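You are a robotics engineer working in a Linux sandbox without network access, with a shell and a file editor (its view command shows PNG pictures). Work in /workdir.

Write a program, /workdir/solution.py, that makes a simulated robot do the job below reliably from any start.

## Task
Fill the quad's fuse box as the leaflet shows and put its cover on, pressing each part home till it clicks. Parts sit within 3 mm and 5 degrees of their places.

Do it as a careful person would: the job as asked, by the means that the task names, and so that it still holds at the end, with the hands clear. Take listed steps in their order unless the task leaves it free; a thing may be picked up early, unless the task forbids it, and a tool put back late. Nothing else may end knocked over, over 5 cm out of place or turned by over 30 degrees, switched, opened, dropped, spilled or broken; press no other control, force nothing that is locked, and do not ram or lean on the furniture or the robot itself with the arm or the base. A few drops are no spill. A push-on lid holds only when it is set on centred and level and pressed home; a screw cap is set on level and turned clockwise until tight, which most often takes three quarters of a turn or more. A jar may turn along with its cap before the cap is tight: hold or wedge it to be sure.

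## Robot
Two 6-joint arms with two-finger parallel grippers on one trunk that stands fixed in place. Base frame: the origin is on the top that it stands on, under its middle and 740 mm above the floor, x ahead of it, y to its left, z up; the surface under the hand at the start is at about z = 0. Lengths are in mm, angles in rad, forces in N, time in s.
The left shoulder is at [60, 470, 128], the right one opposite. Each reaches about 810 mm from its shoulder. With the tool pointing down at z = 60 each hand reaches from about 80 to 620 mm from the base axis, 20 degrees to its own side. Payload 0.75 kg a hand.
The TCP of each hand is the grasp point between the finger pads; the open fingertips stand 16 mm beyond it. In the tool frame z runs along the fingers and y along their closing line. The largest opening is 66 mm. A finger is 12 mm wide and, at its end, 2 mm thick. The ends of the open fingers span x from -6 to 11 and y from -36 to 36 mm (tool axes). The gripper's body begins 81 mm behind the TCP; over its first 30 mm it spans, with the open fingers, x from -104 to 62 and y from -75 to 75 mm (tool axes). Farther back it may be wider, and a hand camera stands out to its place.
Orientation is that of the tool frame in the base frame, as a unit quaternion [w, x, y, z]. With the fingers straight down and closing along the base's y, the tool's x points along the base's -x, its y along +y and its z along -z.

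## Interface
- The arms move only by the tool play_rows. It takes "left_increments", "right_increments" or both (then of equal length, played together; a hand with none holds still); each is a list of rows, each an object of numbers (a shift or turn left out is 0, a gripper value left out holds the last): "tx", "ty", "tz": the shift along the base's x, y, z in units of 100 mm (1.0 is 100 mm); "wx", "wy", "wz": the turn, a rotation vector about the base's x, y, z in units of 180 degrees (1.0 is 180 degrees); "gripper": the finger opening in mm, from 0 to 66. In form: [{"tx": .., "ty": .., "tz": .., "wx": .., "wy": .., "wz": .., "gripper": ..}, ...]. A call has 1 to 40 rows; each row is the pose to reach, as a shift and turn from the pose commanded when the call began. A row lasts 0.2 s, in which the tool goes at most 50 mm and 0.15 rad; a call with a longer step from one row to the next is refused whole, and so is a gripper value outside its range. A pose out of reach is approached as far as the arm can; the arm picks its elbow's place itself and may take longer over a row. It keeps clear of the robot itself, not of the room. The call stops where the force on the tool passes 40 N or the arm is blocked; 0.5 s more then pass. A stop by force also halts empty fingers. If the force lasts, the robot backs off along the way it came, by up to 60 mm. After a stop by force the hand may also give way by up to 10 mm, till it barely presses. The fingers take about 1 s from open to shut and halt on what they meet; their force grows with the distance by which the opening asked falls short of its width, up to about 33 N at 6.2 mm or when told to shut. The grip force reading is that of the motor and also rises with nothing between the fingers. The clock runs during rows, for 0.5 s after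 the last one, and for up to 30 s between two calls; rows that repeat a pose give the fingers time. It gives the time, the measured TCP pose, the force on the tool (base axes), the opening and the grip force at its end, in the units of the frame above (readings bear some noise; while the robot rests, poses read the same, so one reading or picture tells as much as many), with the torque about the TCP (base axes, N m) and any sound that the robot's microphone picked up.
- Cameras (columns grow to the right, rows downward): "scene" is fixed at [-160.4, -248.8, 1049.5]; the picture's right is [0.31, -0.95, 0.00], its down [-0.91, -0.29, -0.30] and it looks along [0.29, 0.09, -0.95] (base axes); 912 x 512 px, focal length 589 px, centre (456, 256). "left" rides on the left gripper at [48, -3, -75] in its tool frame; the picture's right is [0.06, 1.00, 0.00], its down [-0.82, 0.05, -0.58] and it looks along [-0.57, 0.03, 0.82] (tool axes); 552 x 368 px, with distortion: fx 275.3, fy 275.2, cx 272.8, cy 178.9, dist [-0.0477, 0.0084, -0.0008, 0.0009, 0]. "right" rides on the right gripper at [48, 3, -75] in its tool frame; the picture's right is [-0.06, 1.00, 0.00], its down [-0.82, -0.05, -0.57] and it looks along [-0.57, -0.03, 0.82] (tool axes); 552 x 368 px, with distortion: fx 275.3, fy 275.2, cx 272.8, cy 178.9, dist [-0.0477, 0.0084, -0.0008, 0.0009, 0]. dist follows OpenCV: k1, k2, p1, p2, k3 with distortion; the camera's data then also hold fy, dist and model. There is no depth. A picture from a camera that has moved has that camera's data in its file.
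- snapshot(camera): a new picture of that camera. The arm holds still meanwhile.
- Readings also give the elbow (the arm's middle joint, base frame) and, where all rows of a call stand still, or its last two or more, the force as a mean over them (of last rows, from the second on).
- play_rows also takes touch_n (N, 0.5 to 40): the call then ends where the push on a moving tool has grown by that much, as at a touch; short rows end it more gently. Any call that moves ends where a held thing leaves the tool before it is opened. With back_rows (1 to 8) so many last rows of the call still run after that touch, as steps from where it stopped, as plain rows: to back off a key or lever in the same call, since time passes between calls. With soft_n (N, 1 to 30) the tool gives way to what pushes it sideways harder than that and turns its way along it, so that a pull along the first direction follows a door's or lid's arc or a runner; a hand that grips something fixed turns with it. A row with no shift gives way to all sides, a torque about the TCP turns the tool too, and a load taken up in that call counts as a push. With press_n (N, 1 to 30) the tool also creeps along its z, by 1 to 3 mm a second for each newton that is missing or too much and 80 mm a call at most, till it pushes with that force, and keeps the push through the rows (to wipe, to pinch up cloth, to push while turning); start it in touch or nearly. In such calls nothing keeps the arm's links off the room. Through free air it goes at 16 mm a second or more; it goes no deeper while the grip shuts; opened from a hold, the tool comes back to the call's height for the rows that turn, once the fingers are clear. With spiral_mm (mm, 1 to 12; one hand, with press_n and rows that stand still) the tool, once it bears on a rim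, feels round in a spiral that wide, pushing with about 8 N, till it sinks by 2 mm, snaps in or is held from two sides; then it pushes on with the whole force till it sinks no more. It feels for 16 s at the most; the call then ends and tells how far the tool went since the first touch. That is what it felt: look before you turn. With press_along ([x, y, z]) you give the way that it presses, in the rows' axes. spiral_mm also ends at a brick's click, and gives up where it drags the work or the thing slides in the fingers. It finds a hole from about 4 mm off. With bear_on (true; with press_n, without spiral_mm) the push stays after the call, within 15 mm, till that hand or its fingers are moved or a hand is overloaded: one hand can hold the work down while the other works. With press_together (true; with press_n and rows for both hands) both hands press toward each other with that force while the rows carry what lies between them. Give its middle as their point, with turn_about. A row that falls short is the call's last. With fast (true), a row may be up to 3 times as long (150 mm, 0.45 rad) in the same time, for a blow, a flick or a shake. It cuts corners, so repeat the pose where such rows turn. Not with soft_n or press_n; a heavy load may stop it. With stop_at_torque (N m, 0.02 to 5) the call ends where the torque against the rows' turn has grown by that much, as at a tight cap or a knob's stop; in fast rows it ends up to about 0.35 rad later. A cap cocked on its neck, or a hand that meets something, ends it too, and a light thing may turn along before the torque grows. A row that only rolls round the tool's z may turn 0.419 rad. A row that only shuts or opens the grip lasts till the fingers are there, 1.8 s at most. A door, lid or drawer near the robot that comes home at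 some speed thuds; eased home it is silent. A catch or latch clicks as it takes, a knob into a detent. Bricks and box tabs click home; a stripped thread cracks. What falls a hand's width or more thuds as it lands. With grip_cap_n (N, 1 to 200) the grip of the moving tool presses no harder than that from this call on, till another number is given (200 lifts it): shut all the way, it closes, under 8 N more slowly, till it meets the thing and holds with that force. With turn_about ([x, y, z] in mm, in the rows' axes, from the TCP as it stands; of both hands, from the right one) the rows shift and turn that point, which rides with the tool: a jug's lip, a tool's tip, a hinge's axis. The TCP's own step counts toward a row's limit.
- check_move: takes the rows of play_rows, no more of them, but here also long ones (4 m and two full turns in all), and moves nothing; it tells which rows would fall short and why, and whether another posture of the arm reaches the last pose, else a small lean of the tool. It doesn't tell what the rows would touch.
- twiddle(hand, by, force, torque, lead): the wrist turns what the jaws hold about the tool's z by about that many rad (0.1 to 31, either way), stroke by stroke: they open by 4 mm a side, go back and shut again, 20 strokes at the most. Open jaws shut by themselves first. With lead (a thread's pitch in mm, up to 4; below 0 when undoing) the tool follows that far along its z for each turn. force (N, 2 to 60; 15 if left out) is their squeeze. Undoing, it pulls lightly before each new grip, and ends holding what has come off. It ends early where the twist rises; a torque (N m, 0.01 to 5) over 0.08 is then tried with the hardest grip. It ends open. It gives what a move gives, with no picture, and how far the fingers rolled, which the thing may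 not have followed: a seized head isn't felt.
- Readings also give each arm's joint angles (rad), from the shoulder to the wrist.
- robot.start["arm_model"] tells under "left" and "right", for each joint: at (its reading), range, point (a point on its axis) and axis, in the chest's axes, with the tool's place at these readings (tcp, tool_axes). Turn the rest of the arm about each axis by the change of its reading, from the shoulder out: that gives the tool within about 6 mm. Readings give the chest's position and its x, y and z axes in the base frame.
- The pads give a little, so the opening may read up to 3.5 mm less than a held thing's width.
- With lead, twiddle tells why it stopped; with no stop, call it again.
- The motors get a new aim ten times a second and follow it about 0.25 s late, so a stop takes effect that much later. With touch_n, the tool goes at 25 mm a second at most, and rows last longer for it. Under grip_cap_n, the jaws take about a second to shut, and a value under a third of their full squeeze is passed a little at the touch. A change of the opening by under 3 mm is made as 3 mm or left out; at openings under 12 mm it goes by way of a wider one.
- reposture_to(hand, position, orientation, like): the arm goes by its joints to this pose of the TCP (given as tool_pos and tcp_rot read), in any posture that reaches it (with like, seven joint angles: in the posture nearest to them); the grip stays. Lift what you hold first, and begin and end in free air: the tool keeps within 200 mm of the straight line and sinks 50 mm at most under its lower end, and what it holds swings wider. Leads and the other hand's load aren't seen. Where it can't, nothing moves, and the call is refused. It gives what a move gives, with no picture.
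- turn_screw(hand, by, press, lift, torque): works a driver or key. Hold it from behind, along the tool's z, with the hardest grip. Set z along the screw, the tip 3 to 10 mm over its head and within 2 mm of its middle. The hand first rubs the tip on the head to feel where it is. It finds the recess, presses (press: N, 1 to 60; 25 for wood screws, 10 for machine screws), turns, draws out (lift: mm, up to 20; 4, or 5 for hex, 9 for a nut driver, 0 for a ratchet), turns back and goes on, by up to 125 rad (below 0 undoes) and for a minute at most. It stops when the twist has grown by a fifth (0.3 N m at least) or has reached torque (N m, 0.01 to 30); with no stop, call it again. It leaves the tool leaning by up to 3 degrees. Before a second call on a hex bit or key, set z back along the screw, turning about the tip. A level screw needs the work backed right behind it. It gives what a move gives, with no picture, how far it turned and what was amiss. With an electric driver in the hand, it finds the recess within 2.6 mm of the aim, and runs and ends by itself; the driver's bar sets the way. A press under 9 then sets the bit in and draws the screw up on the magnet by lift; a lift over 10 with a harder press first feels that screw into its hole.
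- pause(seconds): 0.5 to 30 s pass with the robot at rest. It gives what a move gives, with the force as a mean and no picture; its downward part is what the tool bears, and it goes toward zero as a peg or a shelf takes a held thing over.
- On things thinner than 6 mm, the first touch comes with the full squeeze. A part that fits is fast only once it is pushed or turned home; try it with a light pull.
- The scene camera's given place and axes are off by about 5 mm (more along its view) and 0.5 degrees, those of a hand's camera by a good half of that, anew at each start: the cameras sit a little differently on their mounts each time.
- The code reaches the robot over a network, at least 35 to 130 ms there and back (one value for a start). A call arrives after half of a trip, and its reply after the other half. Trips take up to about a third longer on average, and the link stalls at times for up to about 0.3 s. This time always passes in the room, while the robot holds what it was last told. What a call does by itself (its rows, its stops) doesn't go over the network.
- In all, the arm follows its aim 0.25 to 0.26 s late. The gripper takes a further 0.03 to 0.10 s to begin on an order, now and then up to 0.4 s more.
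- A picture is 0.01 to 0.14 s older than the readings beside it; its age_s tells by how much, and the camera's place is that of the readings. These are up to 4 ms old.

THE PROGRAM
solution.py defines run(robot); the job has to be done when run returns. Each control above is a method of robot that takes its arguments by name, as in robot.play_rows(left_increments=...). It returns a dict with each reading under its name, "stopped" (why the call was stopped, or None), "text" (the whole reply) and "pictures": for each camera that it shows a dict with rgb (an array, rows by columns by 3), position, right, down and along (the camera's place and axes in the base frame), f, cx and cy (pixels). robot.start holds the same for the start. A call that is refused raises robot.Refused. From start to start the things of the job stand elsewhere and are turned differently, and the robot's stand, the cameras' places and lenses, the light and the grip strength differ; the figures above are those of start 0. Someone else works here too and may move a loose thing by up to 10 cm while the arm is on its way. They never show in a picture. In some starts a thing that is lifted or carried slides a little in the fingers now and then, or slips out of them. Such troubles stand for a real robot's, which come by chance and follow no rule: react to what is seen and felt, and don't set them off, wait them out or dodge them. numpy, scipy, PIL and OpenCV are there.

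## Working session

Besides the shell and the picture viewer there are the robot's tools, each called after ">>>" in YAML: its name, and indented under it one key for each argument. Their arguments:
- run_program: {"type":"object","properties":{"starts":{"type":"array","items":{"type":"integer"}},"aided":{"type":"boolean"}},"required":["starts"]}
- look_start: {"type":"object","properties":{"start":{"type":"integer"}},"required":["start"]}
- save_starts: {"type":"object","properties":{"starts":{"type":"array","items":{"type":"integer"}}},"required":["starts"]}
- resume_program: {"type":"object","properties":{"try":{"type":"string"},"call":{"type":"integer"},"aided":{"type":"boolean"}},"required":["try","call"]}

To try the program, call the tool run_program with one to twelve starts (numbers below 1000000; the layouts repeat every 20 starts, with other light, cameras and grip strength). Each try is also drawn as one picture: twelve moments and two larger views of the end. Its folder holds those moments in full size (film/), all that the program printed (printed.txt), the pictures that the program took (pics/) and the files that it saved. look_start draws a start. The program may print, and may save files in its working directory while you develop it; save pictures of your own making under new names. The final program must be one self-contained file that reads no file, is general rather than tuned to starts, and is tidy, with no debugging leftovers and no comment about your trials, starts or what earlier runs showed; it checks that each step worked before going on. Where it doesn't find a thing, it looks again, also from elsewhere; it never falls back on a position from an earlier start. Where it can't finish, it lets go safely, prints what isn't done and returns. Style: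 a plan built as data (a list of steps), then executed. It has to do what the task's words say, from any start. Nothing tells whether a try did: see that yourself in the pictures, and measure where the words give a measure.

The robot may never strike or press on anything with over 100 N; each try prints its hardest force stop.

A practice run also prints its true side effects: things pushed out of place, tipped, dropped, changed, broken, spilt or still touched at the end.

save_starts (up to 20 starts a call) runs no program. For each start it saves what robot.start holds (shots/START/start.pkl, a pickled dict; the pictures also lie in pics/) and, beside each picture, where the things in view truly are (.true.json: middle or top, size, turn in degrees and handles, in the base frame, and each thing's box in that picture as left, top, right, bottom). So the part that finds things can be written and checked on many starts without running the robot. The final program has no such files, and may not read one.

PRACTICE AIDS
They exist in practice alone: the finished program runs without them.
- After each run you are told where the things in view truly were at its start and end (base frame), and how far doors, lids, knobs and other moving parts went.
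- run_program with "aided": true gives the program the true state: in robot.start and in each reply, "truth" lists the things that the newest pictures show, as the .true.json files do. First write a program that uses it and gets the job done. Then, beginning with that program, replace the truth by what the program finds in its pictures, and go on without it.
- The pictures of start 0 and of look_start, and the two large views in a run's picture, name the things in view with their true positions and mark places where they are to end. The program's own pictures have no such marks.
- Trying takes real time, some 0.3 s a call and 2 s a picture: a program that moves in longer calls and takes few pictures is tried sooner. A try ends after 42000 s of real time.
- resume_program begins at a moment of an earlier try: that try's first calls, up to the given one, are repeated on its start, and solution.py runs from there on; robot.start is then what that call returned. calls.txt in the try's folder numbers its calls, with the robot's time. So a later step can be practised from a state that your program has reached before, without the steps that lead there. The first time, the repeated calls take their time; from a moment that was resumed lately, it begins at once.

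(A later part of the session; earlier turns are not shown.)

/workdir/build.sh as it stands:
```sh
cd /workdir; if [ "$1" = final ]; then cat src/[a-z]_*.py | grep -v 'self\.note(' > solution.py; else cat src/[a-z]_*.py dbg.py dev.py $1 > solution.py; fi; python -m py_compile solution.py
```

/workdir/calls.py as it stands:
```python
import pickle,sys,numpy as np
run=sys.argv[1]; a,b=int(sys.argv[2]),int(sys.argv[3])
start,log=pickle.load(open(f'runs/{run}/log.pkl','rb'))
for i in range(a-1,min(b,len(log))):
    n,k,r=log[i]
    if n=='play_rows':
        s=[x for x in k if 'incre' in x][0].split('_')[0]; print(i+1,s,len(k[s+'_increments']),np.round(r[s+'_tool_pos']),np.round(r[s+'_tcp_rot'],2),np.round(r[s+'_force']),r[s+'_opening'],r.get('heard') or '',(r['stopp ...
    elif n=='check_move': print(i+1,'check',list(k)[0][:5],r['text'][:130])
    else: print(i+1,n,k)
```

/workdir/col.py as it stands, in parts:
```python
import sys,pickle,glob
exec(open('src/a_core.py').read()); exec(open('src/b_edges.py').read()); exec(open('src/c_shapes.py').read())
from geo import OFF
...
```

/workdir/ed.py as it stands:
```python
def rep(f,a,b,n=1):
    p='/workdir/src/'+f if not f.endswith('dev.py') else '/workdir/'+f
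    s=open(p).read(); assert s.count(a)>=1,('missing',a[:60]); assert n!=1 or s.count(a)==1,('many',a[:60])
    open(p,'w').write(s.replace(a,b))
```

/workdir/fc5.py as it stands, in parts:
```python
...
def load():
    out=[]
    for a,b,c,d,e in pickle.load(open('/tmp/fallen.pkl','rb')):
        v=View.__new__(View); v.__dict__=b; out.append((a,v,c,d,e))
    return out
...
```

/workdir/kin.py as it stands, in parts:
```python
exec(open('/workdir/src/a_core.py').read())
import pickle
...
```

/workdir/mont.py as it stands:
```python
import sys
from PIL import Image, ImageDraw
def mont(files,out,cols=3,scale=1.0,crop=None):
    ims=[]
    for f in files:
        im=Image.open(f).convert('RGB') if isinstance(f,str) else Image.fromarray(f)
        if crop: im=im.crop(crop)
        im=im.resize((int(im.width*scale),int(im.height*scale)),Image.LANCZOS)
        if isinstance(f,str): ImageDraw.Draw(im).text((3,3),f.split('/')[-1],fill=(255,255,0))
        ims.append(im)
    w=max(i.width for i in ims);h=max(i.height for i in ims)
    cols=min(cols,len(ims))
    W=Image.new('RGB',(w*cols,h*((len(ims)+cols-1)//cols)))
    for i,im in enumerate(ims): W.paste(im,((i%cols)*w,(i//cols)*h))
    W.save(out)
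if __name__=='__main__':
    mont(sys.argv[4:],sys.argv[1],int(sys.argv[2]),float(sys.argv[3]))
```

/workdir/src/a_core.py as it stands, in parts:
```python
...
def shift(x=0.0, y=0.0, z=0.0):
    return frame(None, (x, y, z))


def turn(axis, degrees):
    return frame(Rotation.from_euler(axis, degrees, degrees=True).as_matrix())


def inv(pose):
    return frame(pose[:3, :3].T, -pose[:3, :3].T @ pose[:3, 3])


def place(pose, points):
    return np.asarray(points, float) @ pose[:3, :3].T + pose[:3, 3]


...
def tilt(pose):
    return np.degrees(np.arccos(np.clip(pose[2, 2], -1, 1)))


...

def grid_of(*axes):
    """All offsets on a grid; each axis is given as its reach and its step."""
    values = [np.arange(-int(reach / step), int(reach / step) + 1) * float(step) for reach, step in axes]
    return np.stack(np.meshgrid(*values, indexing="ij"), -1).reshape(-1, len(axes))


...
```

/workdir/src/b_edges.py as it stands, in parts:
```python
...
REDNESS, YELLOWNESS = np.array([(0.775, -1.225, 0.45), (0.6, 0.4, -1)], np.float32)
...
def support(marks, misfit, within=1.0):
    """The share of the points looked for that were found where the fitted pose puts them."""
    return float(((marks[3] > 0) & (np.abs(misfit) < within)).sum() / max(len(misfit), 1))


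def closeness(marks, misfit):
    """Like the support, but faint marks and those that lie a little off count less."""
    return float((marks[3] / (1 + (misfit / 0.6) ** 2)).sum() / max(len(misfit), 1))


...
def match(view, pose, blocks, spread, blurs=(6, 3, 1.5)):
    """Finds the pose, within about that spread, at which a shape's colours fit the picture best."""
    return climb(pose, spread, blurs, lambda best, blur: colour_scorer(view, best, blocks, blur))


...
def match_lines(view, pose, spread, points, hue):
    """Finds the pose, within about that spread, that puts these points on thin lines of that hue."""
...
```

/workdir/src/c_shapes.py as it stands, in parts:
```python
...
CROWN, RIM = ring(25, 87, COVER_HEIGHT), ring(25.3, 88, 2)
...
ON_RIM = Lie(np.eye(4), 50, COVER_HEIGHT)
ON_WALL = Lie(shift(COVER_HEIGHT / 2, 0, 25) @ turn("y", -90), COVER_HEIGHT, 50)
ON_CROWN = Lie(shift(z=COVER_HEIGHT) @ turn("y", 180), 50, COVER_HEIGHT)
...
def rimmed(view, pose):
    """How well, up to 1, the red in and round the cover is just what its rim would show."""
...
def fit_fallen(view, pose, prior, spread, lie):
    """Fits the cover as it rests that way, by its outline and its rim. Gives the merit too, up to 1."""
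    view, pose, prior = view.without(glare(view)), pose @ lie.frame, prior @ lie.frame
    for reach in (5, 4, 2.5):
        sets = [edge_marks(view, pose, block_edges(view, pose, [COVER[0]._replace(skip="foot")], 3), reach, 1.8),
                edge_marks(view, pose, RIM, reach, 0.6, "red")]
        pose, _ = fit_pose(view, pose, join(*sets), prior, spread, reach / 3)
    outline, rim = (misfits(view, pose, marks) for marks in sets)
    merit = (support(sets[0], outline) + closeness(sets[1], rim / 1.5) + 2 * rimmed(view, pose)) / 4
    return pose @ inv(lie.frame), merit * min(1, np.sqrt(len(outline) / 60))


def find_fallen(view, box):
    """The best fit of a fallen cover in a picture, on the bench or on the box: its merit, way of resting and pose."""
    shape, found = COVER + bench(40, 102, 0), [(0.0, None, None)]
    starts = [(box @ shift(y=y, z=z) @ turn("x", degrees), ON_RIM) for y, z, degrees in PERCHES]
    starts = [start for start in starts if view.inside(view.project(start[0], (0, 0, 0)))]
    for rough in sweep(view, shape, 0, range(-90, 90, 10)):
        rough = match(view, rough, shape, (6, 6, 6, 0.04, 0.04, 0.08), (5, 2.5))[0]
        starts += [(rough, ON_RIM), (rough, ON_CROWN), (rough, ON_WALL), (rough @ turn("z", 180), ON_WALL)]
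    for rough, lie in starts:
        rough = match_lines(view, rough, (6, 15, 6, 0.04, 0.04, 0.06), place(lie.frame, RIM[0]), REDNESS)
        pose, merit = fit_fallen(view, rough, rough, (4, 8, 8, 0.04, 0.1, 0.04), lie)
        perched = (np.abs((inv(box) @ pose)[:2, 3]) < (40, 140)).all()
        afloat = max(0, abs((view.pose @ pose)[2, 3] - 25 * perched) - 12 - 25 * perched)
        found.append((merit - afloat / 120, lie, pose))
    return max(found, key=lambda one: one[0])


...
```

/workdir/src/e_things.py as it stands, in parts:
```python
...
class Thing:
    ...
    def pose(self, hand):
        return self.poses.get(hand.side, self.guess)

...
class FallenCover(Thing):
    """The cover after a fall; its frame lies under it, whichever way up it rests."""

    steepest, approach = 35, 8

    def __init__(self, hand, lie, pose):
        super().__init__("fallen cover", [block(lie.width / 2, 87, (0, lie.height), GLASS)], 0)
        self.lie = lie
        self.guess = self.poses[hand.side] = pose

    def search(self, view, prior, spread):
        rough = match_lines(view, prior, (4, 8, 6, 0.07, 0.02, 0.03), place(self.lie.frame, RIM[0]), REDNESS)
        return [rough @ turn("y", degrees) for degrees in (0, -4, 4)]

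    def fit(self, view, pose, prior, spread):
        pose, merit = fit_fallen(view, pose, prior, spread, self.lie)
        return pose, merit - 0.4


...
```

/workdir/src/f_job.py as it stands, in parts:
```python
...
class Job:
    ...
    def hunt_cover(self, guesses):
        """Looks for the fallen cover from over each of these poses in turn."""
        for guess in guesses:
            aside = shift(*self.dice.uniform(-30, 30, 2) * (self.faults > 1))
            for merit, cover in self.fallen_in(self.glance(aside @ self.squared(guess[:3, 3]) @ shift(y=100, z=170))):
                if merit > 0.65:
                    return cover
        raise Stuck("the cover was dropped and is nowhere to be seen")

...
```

```bash
cd /workdir && cat > /tmp/e.py <<'E'
from ed import rep
rep('c_shapes.py','''    merit = (support(sets[0], outline) + closeness(sets[1], rim / 1.5) + 2 * rimmed(view, pose)) / 4
    return pose @ inv(lie.frame), merit * min(1, np.sqrt(len(outline) / 60))
''','''    edged = (support(sets[0], outline) * len(outline) + 8) / (len(outline) + 10)
    merit = (edged + closeness(sets[1], rim / 1.5) + 2 * rimmed(view, pose)) / 4
    return pose @ inv(lie.frame), merit * min(1, np.sqrt(len(rim) / 100))
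''')
rep('c_shapes.py','''        rough = match(view, rough, shape, (6, 6, 6, 0.04, 0.04, 0.08), (5, 2.5))[0]
        starts += [(rough, ON_RIM), (rough, ON_CROWN), (rough, ON_WALL), (rough @ turn("z", 180), ON_WALL)]
''','''        for pose in deepened(match(view, rough, shape, (6, 6, 6, 0.04, 0.04, 0.08), (5, 2.5))[0], 15):
            starts += [(pose, ON_RIM), (pose, ON_CROWN), (pose, ON_WALL), (pose @ turn("z", 180), ON_WALL)]
''')
rep('c_shapes.py','''        perched = (np.abs((inv(box) @ pose)[:2, 3]) < (40, 140)).all()
        afloat = max(0, abs((view.pose @ pose)[2, 3] - 25 * perched) - 12 - 25 * perched)
        found.append((merit - afloat / 120, lie, pose))
''','''        if lie is not ON_RIM or (np.abs((inv(box) @ pose)[:3, 3] - (0, 0, 5)) > (40, 140, 30)).any():
            merit -= max(0, abs((view.pose @ pose)[2, 3]) - 12) / 120 + max(0, tilt(view.pose @ pose) - 8) / 100
        found.append((merit, lie, pose))
''')
rep('a_core.py','''def grid_of(''','''def deepened(pose, distance):
    """A pose in a camera's frame, and the two that lie that much nearer and farther on its line of sight."""
    sight = pose[:3, 3] / np.linalg.norm(pose[:3, 3])
    return [shift(*(way * distance * sight)) @ pose for way in (0, -1, 1)]


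def grid_of(''')
rep('e_things.py','''    steepest, approach = 35, 8

''','''    approach = 8

''')
rep('e_things.py','''        self.lie = lie
''','''        self.lie, self.steepest = lie, tilt(pose) + 10
''')
rep('e_things.py','''        rough = match_lines(view, prior, (4, 8, 6, 0.07, 0.02, 0.03), place(self.lie.frame, RIM[0]), REDNESS)
        return [rough @ turn("y", degrees) for degrees in (0, -4, 4)]
''','''        rim = place(self.lie.frame, RIM[0])
        roughs = [match_lines(view, pose, (4, 8, 4, 0.05, 0.02, 0.03), rim, REDNESS) for pose in deepened(prior, 10)]
        return [rough @ turn("y", degrees) for rough in roughs for degrees in (0, -4, 4)]
''')
rep('f_job.py','if merit > 0.65:','if merit > 0.68:')
E
PYTHONPATH=. python /tmp/e.py; sh build.sh t_res3.py
```

```text
(no output)
```

>>> resume_program:
  try: "042_start1149"
  call: 444
  aided: true

```text
start 1149: the program ran to its end; ended at 1040 s after 203 calls; force stops 0; side effects: none; picture: runs/053_start1149/film.png
truly, at the start (base frame, mm): yellow maxi fuse middle [128.0, 100.0, 23.0], turned -90.0 degrees; green maxi fuse middle [128.0, 220.0, 23.0], turned -90.0 degrees; orange maxi fuse middle [128.0, 60.0, 23.0], turned -90.0 degrees; red maxi fuse middle [128.0, 140.0, 23.0], turned -90.0 degrees; blue maxi fuse middle [128.0, 260.0, 23.0], turned -90.0 degrees; cube relay middle [103.0, -281.0, 26.0], turned -90.0 degrees; cube relay middle [103.0, -339.0, 26.0], turned -90.0 degrees; clear fuse cover middle [238.0, -345.0, 23.0], turned -110.0 degrees; fuse box leaflet middle [440.0, -320.0, 133.0], turned -85.0 degrees; white maxi fuse middle [128.0, 180.0, 23.0], turned -90.0 degrees; flashlight middle [438.0, 485.0, 22.0], turned -35.0 degrees
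truly, at the end (base frame, mm): yellow maxi fuse middle [129.0, -47.0, 38.0], turned -90.0 degrees; green maxi fuse middle [128.0, -101.0, 38.0], turned -90.0 degrees; orange maxi fuse middle [129.0, -83.0, 39.0], turned -90.0 degrees; red maxi fuse middle [129.0, -29.0, 38.0], turned -90.0 degrees; blue maxi fuse middle [128.0, -65.0, 37.0], turned -90.0 degrees; cube relay middle [128.0, -129.0, 40.0], turned -90.0 degrees; cube relay middle [128.0, -163.0, 41.0], turned -90.0 degrees; clear fuse cover middle [128.0, -100.0, 40.0], turned -90.0 degrees; fuse box leaflet middle [440.0, -320.0, 133.0], turned -85.0 degrees; flashlight middle [438.0, 485.0, 22.0], turned -35.0 degrees; white maxi fuse middle [128.0, 180.0, 23.0], turned -90.0 degrees
RESULT None
[([128.0, -100.0, 40.0], 0, -90.0)] 203 cpu 76
```

>>> resume_program:
  try: "048_start1153"
  call: 478
  aided: true

```text
start 1153: the program ran to its end; ended at 1644 s after 382 calls; force stops 0; side effects: none; picture: runs/054_start1153/film.png
truly, at the start (base frame, mm): yellow maxi fuse middle [128.0, 100.0, 23.0], turned -90.0 degrees; green maxi fuse middle [128.0, 220.0, 23.0], turned -90.0 degrees; orange maxi fuse middle [128.0, 60.0, 23.0], turned -90.0 degrees; red maxi fuse middle [128.0, 140.0, 23.0], turned -90.0 degrees; blue maxi fuse middle [128.0, 260.0, 23.0], turned -90.0 degrees; cube relay middle [103.0, -281.0, 26.0], turned -90.0 degrees; cube relay middle [103.0, -339.0, 26.0], turned -90.0 degrees; clear fuse cover middle [200.0, -328.0, 23.0], turned -98.0 degrees; fuse box leaflet middle [378.0, -307.0, 133.0], turned -81.0 degrees; white maxi fuse middle [128.0, 180.0, 23.0], turned -90.0 degrees; flashlight middle [438.0, 485.0, 22.0], turned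 -35.0 degrees
truly, at the end (base frame, mm): yellow maxi fuse middle [129.0, -47.0, 38.0], turned -90.0 degrees; green maxi fuse middle [128.0, -101.0, 38.0], turned -90.0 degrees; orange maxi fuse middle [128.0, -83.0, 37.0], turned -90.0 degrees; red maxi fuse middle [128.0, -29.0, 38.0], turned -90.0 degrees; blue maxi fuse middle [128.0, -65.0, 39.0], turned -90.0 degrees; cube relay middle [128.0, -129.0, 41.0], turned -90.0 degrees; cube relay middle [128.0, -163.0, 40.0], turned -90.0 degrees; clear fuse cover middle [275.0, 86.0, 25.0], turned 179.0 degrees; fuse box leaflet middle [390.0, -355.0, 133.0], turned -81.0 degrees; flashlight middle [438.0, 485.0, 22.0], turned -35.0 degrees; white maxi fuse middle [128.0, 180.0, 23.0], turned -90.0 degrees
84 FAULT the hand doesn't get there
112 FAULT the hand doesn't get there
183 FAULT the hand doesn't get there
214 FAULT the hand doesn't get there
245 FAULT the hand doesn't get there
281 FAULT the hand doesn't get there
313 FAULT the hand doesn't get there
347 FAULT the hand doesn't get there
378 FAULT the hand doesn't get there
RESULT the hand doesn't get there
[([275.0, 86.0, 25.0], 90, 179.0)] 382 cpu 391
```

```bash
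cd /workdir && grep -v '^[0-9]* sink' runs/053_start1149/notes.txt | grep -v '^11 ' | awk '!/down/ || /[0-9][0-9]\.\]$| [6-9]\.\]$/' | cut -c1-130 | head -32; echo; grep -v '^[0-9]* sink' runs/054_start1153/notes.txt | awk '!/down/ || /[0-9][0-9]\.\]$| [6-9]\.\]$/' | cut -c1-150 | sed -n '7,50p'; python calls.py 054_start1153 27 42;  python calls.py 054_start1153 74 85
```

```text
10 SHORT an: row 3 (row 3: joint 5 at its end (1 is at the shoulder); short by 12.0 mm and 0.017 rad)
15 fallen 0.89 CROWN [ 284. -157. 8.] -15 4 [([274.0, -177.0, 23.0], 180, -105.0)]
17 colours spot 64 [242. 55.] -174 0.126 759
20 see fallen cover m 0.48 w 4 sl 0/0 [-3. -1.7 -4.1 0.7 -0.3 0.1]
23 see fallen cover m 0.46 w 4 sl 0/0 [-3.6 -3.1 1.1 0. -0.4 0.3]
25 see fallen cover m 0.47 w 4 sl 0/0 [-1.6 -0.4 0.3 -0.1 0.6 0.1]
49 colours down [-0.8 1.3 -7.2] [-2. -3. 6.]
50 colours down [-1.2 1.7 -7.6] [-1. 2. 9.]
57 fallen 0.92 WALL [254. 83. 12.] -84 6 [([248.0, 54.0, 25.0], 90, -174.0)]
59 colours spot 64 [242. 55.] -174 0.126 759
62 see fallen cover m 0.48 w 4 sl 0/0 [ 5.5 -8.4 -2.5 -1.7 0. 0.7]
66 see fallen cover m 0.48 w 4 sl 0/0 [ 2.7 -2.9 1.5 -1.7 0.5 0.3]
69 see fallen cover m 0.47 w 4 sl 0/0 [ 2.6 5.9 -5.3 0.6 0.8 0. ]
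94 colours down [ 0.8 0.6 -7.5] [-2. -3. 9.]
101 fallen 0.93 WALL [251. 86. 10.] -89 5 [([244.0, 56.0, 25.0], 90, -179.0)]
103 colours spot 64 [242. 55.] -174 0.125 758
106 see fallen cover m 0.51 w 4 sl 0/0 [ 6.7 -9.3 -0.8 -1.5 0.2 0.4]
110 see fallen cover m 0.48 w 4 sl 0/0 [ 2.7 -2.9 1.8 -1.5 0.5 0.5]
114 see fallen cover m 0.43 w 4 sl 0/0 [ 1.6 -0.9 -0.6 0.2 -0. 0. ]
122 SHORT an: row 15 (row 15: the arm is stretched; short by 2.0 mm and 0.07 rad)
139 colours down [ 0.5 0.2 -5.7] [-1. -3. 11.]
146 fallen 0.78 RIM [256. 89. 14.] -86 5 [([252.0, 61.0, 23.0], 0, -176.0)]
150 see fallen cover m 0.21 w 4 sl 0/0 [ 5.6 -5.8 -6.3 -0.6 -1.2 0.1]
153 see fallen cover m 0.29 w 4 sl 0/0 [ 3.1 -2.4 -0. -0.2 0. 0.2]
155 see fallen cover m 0.28 w 4 sl 0/0 [ 0.8 -0.3 -0.1 -0.2 0.1 0.1]
165 feel cover s 0.82 [ 0.1 -1.6 -8.5 -0.4 -0.4 0. ] 49.2
165 lifted [115.3 177.3] h 51.0 [ 4.5 0.5 -84.6] [-3. -8. -4.] ([249.0, 64.0, 82.0], 0, -175.0)
169 feel cover s 0.99 [ 0.1 -1.1 -8.7 -0. -0.3 -0.2] 49.2
169 see fuse box m 1.81 w 18 sl 0/0 [-5.5 19.5 6. 4.3 -2.3 0.5]
169 hover [ 7.4 -16.3] h 64.0 [-3.9 2.6 -0.7] [-0. -5. -2.] ([137.0, -116.0, 103.0], 5, -91.0)
171 shifted s 0.91 [ 0. 0.4 -0.3] [-0. 0. -0.1]
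171 see fuse box m 1.84 w 2.5 sl 0/0 [-2. -0.6 -0.4 0.1 0.1 0.1]

15 fallen 0.90 CROWN [ 235. -176. -3.] 15 3 [([232.0, -176.0, 23.0], 180, -81.0)]
28 colours spot 64 [165. 55.] -166 0.195 761
31 see fallen cover m 0.48 w 4 sl 0/0 [ 5.1 -3.7 -1.1 0.9 0.6 0.6]
34 see fallen cover m 0.45 w 4 sl 0/0 [-2.5 -0.3 0.2 0.3 -0.7 0.4]
36 see fallen cover m 0.46 w 4 sl 0/0 [-0.8 2.5 0.9 -0.1 0.1 0.2]
55 colours down [0.8 0.6 2.9] [1. 3. 7.]
56 colours down [0.9 0.5 2.9] [ 1. 4. 11.]
63 fallen 0.92 WALL [173. 60. 7.] -77 6 [([179.0, 55.0, 40.0], 89, -173.0)]
76 colours spot 64 [165. 55.] -166 0.195 761
79 see fallen cover m 0.56 w 4 sl 0/0 [15.6 11.1 -5.7 -0.1 -9.7 -0.5]
84 fault the hand doesn't get there
86 SHORT an: row 2 (row 2: the arm is stretched; short by 9.0 mm and 0.017 rad)
97 SHORT an: row 3 (row 3: joint 5 at its end (1 is at the shoulder); short by 12.0 mm and 0.017 rad)
98 fallen 0.83 WALL [159. 51. 2.] -79 6 [([179.0, 55.0, 40.0], 89, -173.0)]
98 fallen 0.94 WALL [181. 55. 2.] -79 4 [([179.0, 55.0, 40.0], 89, -173.0)]
98 fallen 0.81 WALL [134. 33. -10.] -80 8 [([179.0, 55.0, 40.0], 89, -173.0)]
98 fallen 0.64 WALL [163. -12. 1.] 103 9 [([179.0, 55.0, 40.0], 89, -173.0)]
98 fallen 0.66 WALL [160. 40. -10.] -82 4 [([179.0, 55.0, 40.0], 89, -173.0)]
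102 fallen 0.92 WALL [176. 59. 7.] -77 6 [([179.0, 55.0, 40.0], 89, -173.0)]
104 colours spot 64 [264. 44.] -177 0.084 761
107 see fallen cover m 0.56 w 4 sl 0/0 [11.3 -1.9 5. -0.9 -9.4 -0.1]
110 SHORT an: row 4 (row 4: the arm is stretched; short by 5.0 mm and 0.0 rad)
112 fault the hand doesn't get there
125 SHORT an: row 3 (row 3: joint 5 at its end (1 is at the shoulder); short by 12.0 mm and 0.017 rad)
126 fallen 0.84 WALL [159. 51. 2.] -79 7 [([179.0, 55.0, 40.0], 89, -173.0)]
126 fallen 0.95 WALL [182. 55. 2.] -80 4 [([179.0, 55.0, 40.0], 89, -173.0)]
126 fallen 0.79 WALL [133. 34. -11.] -81 7 [([179.0, 55.0, 40.0], 89, -173.0)]
126 fallen 0.68 WALL [154. 35. -4.] -80 7 [([179.0, 55.0, 40.0], 89, -173.0)]
126 fallen 0.65 WALL [159. 35. -2.] -79 8 [([179.0, 55.0, 40.0], 89, -173.0)]
130 fallen 0.91 WALL [178. 58. 6.] -77 5 [([179.0, 55.0, 40.0], 89, -173.0)]
133 colours spot 64 [264. 44.] -177 0.088 761
136 see fallen cover m 0.48 w 4 sl 0/0 [ 1.8 -0.3 3.1 -1.5 0.6 0.2]
139 see fallen cover m 0.48 w 4 sl 0/0 [ 1.6 -2.7 0.4 -1.6 0.3 0.5]
141 see fallen cover m 0.47 w 4 sl 0/0 [ 1.3 1.3 -5.4 0.5 0.8 0.3]
162 colours down [-0.3 0.7 -4.6] [-4. -3. 6.]
164 colours down [ 0.5 0.5 -5.4] [0. 4. 7.]
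165 colours down [ 0.4 0.4 -5.6] [0. 4. 8.]
172 fallen 0.94 WALL [272. 92. -7.] -84 2 [([275.0, 86.0, 25.0], 90, 179.0)]
175 colours spot 64 [264. 44.] -177 0.085 761
178 see fallen cover m 0.56 w 4 sl 0/0 [ 3.3 2. 3.3 1.5 -0.1 -1.5]
183 fault the hand doesn't get there
196 SHORT an: row 3 (row 3: joint 5 at its end (1 is at the shoulder); short by 13.0 mm and 0.017 rad)
197 fallen 0.90 WALL [257. 92. -11.] -85 1 [([275.0, 86.0, 25.0], 90, 179.0)]
197 fallen 0.95 WALL [279. 95. -8.] -87 3 [([275.0, 86.0, 25.0], 90, 179.0)]
27 check right right hand would fall short: row 1, 2, 3, 9, 10, 11, 12 (row 1: joint 4 at its end (1 is at the shoulder); short by 6.0 mm and 0.0
28 check right every row is in reach
29 right 12 [ 229. -185.  150.] [ 0.    0.79 -0.61  0.02] [-1. -4. -1.] 66.0  
30 right 2 [ 230. -184.  138.] [-0.    0.79 -0.61  0.03] [-0.  0.  2.] 66.0  
31 snapshot {'camera': 'right'}
32 right 2 [ 238. -189.  135.] [-0.    0.8  -0.6   0.02] [-0.  0.  2.] 66.0  
33 right 12 [ 238. -178.   80.] [-0.01  0.79 -0.61  0.02] [0. 0. 2.] 66.0  
34 snapshot {'camera': 'right'}
35 right 6 [ 233. -175.   57.] [-0.01  0.8  -0.6   0.02] [-0.  0.  3.] 66.0  
36 snapshot {'camera': 'right'}
37 right 4 [ 232. -172.   47.] [-0.01  0.8  -0.6   0.02] [ 1. -0.  2.] 66.0  
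38 right 2 [ 232. -172.   45.] [-0.01  0.8  -0.6   0.02] [-1. -2.  0.] 66.0  
39 right 1 [ 232. -171.   45.] [-0.01  0.8  -0.6   0.02] [-1. -3. -0.] 49.0  
40 right 8 [ 231. -170.  109.] [-0.    0.8  -0.6   0.02] [-1. -1. -4.] 49.0  
41 right 10 [206. -56. 136.] [-0.   -0.58  0.82 -0.01] [-1. -6. -3.] 49.0  
42 right 22 [173.  50. 124.] [-0.06 -0.1   0.84  0.52] [0. 0. 2.] 49.0  
74 check right right hand would fall short: row 1, 2, 3, 4, 5, 6, 7, 8 (row 1: joint 6 at its end (1 is at the shoulder); short by 53.0 mm and 0.
75 check right right hand would fall short: row 1, 2, 9, 10, 11, 12 (row 1: joint 4 at its end (1 is at the shoulder); short by 3.0 mm and 0.035 
76 check right every row is in reach
77 right 17 [178.  62. 156.] [-0.06 -0.11  0.99 -0.02] [-2. -6. -2.] 66.0  
78 right 2 [176.  61. 151.] [-0.06 -0.11  0.99 -0.  ] [ 2. 10.  2.] 66.0  
79 snapshot {'camera': 'right'}
80 right 4 [179.  45. 132.] [-0.04 -0.12  0.99 -0.09] [-2. -8. -2.] 66.0  
81 right 4 [179.  49. 130.] [-0.04 -0.12  0.99 -0.09] [0. 2. 3.] 66.0  
82 right 4 [177.  47. 133.] [-0.04 -0.11  0.99 -0.08] [1. 9. 2.] 66.0  
83 right 4 [179.  48. 125.] [-0.05 -0.11  0.99 -0.09] [-1. -3. -1.] 66.0  
84 right 4 [180.  47. 139.] [-0.04 -0.11  0.99 -0.08] [2. 8. 2.] 66.0  
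85 right 4 [178.  44. 147.] [-0.04 -0.11  0.99 -0.09] [ 0. -4. -0.] 66.0  
```

View /workdir/runs/054_start1153/film.png

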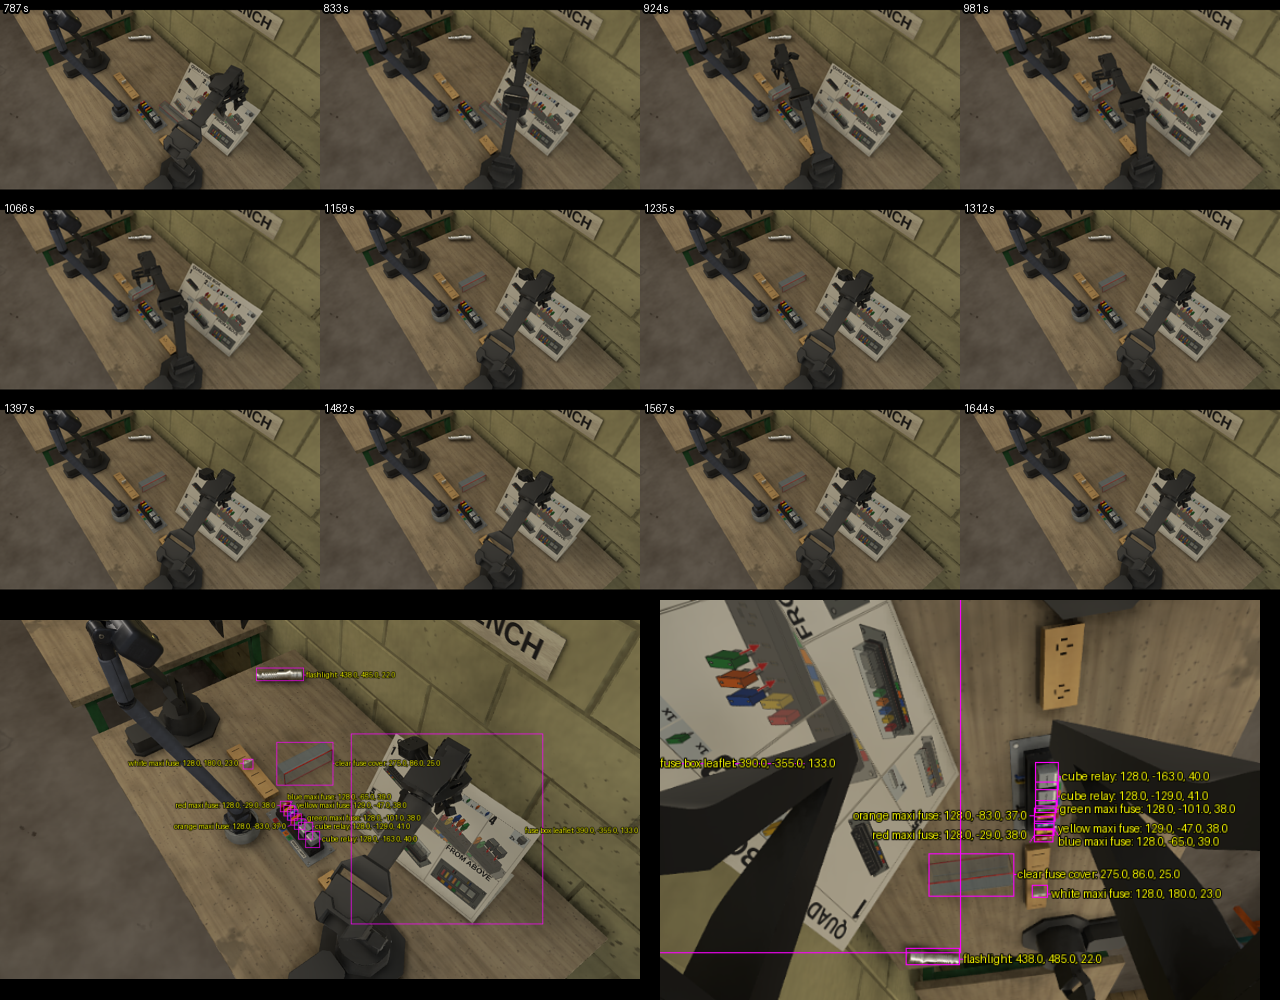

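```bash
cd /workdir && python calls.py 054_start1153 142 148; python calls.py 054_start1153 164 171; python - <<'E'
import pickle,numpy as np
start,log=pickle.load(open('runs/054_start1153/log.pkl','rb'))
m=start['arm_model']['right']
for k in ('at','range','point','axis'): print(k,np.round(m[k],2).tolist())
print(m['tcp'])
last=None
for i,(n,k,r) in enumerate(log,1):
    t=[(t['centre'],t['yaw']) for t in (r.get('truth') or []) if 'leaf' in t['name']]
    if t and t!=last: print(i,t); last=t
import json
t=json.load(open('shots/1153/pics/000_scene.true.json')); print([x for x in t if 'leaf' in x['name']])
E
```

```text
142 right 5 [189.  55.  55.] [-0.07 -0.12  0.99  0.01] [2. 8. 0.] 66.0  
143 right 1 [189.  56.  55.] [-0.07 -0.12  0.99  0.01] [2. 4. 1.] 44.0  
144 right 7 [191.  57. 108.] [-0.07 -0.12  0.99  0.01] [ 0. -0. -3.] 44.0  
145 right 16 [231.  55. 142.] [ 0.01 -0.59  0.81  0.  ] [2. 8. 2.] 43.5  
146 right 23 [270.  34. 125.] [-0.02 -0.02  0.85  0.53] [ 3.  4. -2.] 43.5  
147 right 7 [270.  35.  69.] [-0.02 -0.02  0.85  0.53] [-0.  0.  0.] 43.5  
148 right 3 [270.  36.  65.] [-0.02 -0.02  0.85  0.53] [-3. -4.  0.] 43.5  
164 right 3 [271.  37.  40.] [-0.02 -0.03  0.85  0.53] [-1.  4.  7.] 43.5  
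165 right 3 [271.  37.  39.] [-0.02 -0.03  0.85  0.53] [0. 4. 8.] 43.5  
166 right 2 [271.  37.  39.] [-0.01 -0.03  0.85  0.53] [ 0. -0. -1.] 43.5  
167 right 1 [271.  37.  40.] [-0.01 -0.03  0.84  0.54] [-0. -2. -0.] 65.5  
168 right 9 [261. -26.  69.] [-0.02 -0.03  0.84  0.54] [ 3.  4. -3.] 65.5  
169 check right every row is in reach
170 right 22 [233. -59. 194.] [ 0.   -0.55  0.84 -0.  ] [-0. -4. -2.] 65.5  
171 right 2 [230. -60. 181.] [-0.   -0.55  0.84 -0.  ] [4. 6. 2.] 65.5  
at [-0.0, -0.07, 0.0, 1.69, 0.0, 1.53, -0.0]
range [[-3.05, 3.05], [-1.82, 1.22], [0.0, 0.0], [0.03, 3.11], [-3.05, 3.05], [-1.83, 2.2], [-3.05, 3.05]]
point [[60.0, -470.0, -48.0], [60.0, -470.0, 0.0], [60.0, -470.0, 0.0], [98.7, -470.1, 303.4], [298.4, -470.5, 292.5], [398.2, -470.8, 287.1], [397.0, -470.6, 182.4]]
axis [[0.0, 0.0, 1.0], [0.0, 1.0, 0.0], [0.0, 0.0, 0.0], [0.0, 1.0, 0.0], [1.0, -0.0, -0.05], [0.0, 1.0, 0.0], [-0.01, 0.0, -1.0]]
[395.9, -470.4, 87.4]
1 [([378.0, -307.0, 133.0], -82.0)]
59 [([381.0, -316.0, 133.0], -82.0)]
61 [([381.0, -317.0, 133.0], -82.0)]
149 [([382.0, -317.0, 133.0], -82.0)]
152 [([383.0, -317.0, 133.0], -82.0)]
153 [([384.0, -317.0, 133.0], -82.0)]
155 [([385.0, -317.0, 133.0], -83.0)]
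156 [([386.0, -317.0, 133.0], -83.0)]
157 [([387.0, -317.0, 133.0], -83.0)]
159 [([387.0, -318.0, 133.0], -83.0)]
161 [([388.0, -318.0, 133.0], -83.0)]
162 [([389.0, -318.0, 133.0], -83.0)]
168 [([390.0, -354.0, 133.0], -81.0)]
170 [([390.0, -355.0, 133.0], -81.0)]Traceback (most recent call last):
  File "<stdin>", line 11, in <module>
TypeError: string indices must be integers, not 'str'
```

```bash
cd /workdir && python - <<'E'
import json,glob
t=json.load(open('shots/1153/pics/000_scene.true.json')); t=t['things']
print([x for x in t if 'leaf' in x['name']])
for f in sorted(glob.glob('shots/*/pics/000_scene.true.json'),key=lambda f:int(f.split('/')[1])%20):
    t=json.load(open(f))['things']; n=int(f.split('/')[1])
    L=[(x['centre'][:2],x['yaw']) for x in t if 'leaf' in x['name']]
    if n<20: print(n,L,end='; ')
E
python mont.py /tmp/m.png 3 1 runs/054_start1153/pics/$(ls runs/054_start1153/pics | grep 'scene.png' | head -1) $(ls runs/054_start1153/pics/*right.png | sed -n '1,5p')
```

```text
[{'name': 'fuse box leaflet', 'centre': [378.0, -307.0, 133.0], 'size': [420.0, 193.0, 265.0], 'yaw': -81.0, 'tilt': 0, 'foot_top_z': [0.0, 265.0], 'box': [481, 148, 743, 416]}]
0 [([396.0, -359.0], -79.0)]; 1 [([383.0, -355.0], -84.0)]; 2 [([412.0, -336.0], -76.0)]; 3 [([404.0, -342.0], -82.0)]; 4 [([423.0, -333.0], -78.0)]; 5 [([502.0, -354.0], -79.0)]; 6 [([377.0, -332.0], -87.0)]; 7 [([373.0, -312.0], -91.0)]; 8 [([420.0, -343.0], -91.0)]; 9 [([440.0, -320.0], -85.0)]; 10 [([375.0, -326.0], -86.0)]; 11 [([559.0, -379.0], -106.0)]; 12 [([531.0, -395.0], -83.0)]; 13 [([378.0, -307.0], -81.0)]; 14 [([542.0, -398.0], -88.0)]; 15 [([389.0, -381.0], -93.0)]; 16 [([515.0, -390.0], -85.0)]; 17 [([396.0, -373.0], -94.0)]; 18 [([396.0, -316.0], -90.0)]; 19 [([381.0, -296.0], -99.0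)]; 
```

View /tmp/m.png

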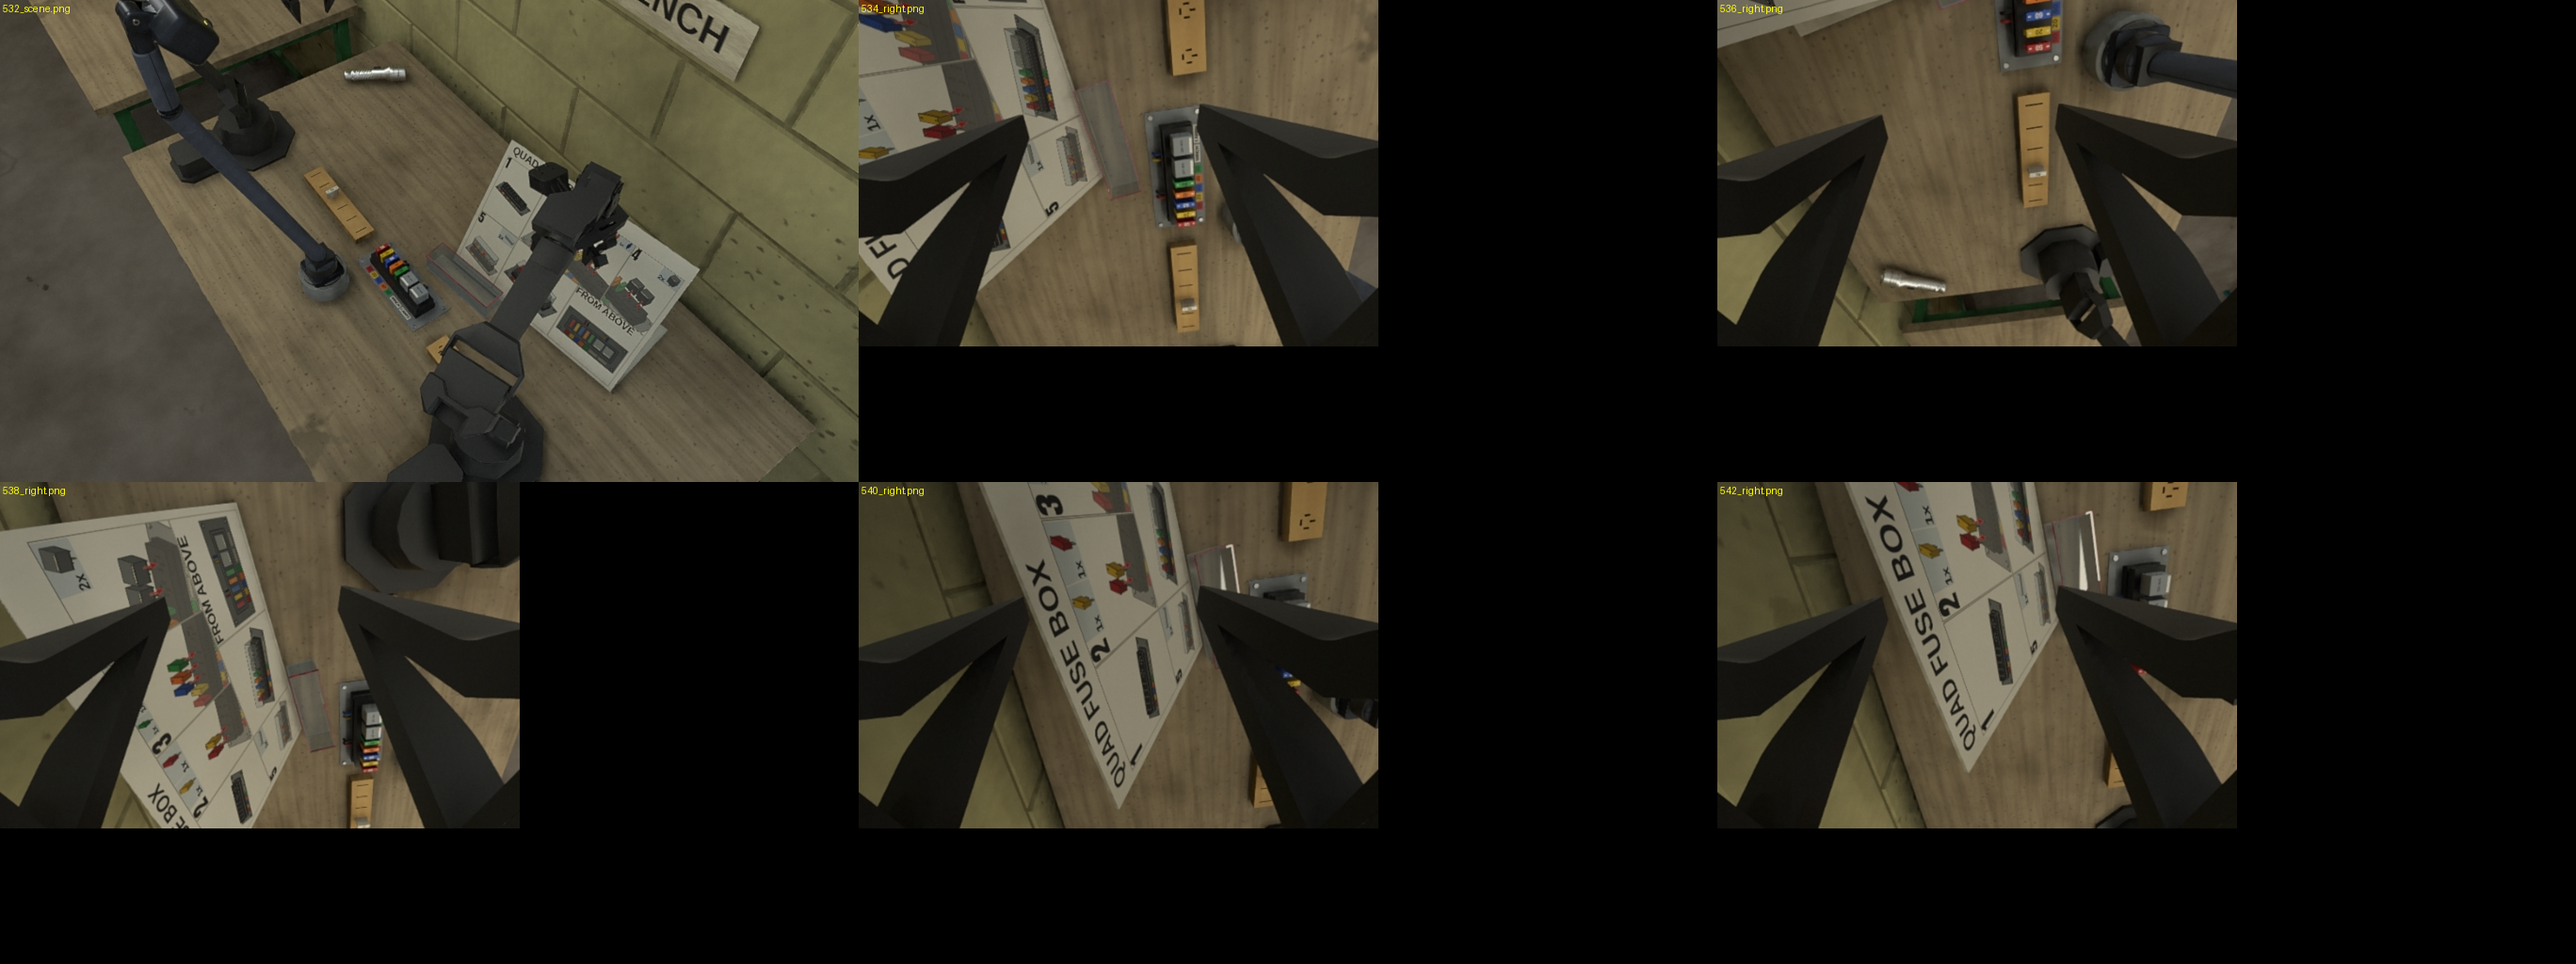

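```bash
cd /workdir && grep -h 'spot' runs/03*/notes.txt | awk '{$1="";print}' | sort | uniq | awk '{gsub(/[][]/,""); d=sqrt(($4-60)^2+($5+470)^2); printf "%s (%d,%d) d%d h%s c%s; ", $3,$4,$5,d,$6,$7}' | cut -c1-1500
```

```text
-38 (110,-187) d287 h145 c0.06; -38 (110,-187) d287 h145 c0.132; -38 (132,-198) d281 h165 c0.057; -38 (132,-198) d281 h165 c0.109; -38 (132,-198) d281 h165 c0.11; -38 (132,-198) d281 h165 c0.11; -38 (143,-165) d316 h140 c0.117; -38 (143,-165) d316 h140 c0.119; -38 (165,-176) d312 h160 c0.109; -38 (187,-110) d381 h-174 c0.138; -38 (209,-121) d379 h132 c0.373; -38 (231,-132) d378 h128 c0.207; -38 (231,-132) d378 h153 c0.152; -38 (231,-132) d378 h153 c0.159; -38 (253,-143) d379 h174 c0.054; -38 (264,-110) d413 h125 c0.062; -38 (264,-110) d413 h125 c0.062; -38 (264,-110) d413 h150 c0.003; -38 (264,-110) d413 h150 c0.059; -38 (264,-110) d413 h175 c0.003; -38 (264,-110) d413 h175 c0.008; -38 (264,-110) d413 h175 c0.029; -38 (264,-110) d413 h175 c0.09; -38 (264,-110) d413 h175 c0.093; -38 (286,-121) d415 h122 c0.113; -38 (286,-121) d415 h122 c0.114; -38 (286,-121) d415 h122 c0.13; -38 (286,-121) d415 h122 c0.13; -38 (286,-121) d415 h172 c0.057; -38 (286,-121) d415 h172 c0.057; -38 (286,-121) d415 h172 c0.059; -38 (286,-583) d252 h38 c0.084; -38 (297,-165) d386 h142 c0.101; -38 (330,-143) d424 h140 c0.028; -38 (352,-154) d430 h162 c0.085; -38 (352,-154) d430 h162 c0.088; -38 (363,-198) d407 h157 c0.078; -38 (99,-220) d253 h146 c0.021; -38 (99,-220) d253 h146 c0.021; -38 (99,-220) d253 h146 c0.033; -38 (99,-220) d253 h146 c0.033; -38 (99,-220) d253 h146 c0.033; -38 (99,-220) d253 h146 c0.034; -38 (110,-33) d439 h148 c0.0; -38 (143,-88) d390 h143 c0.103; -38 (143,-88) d390 h143 c0.106;
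```

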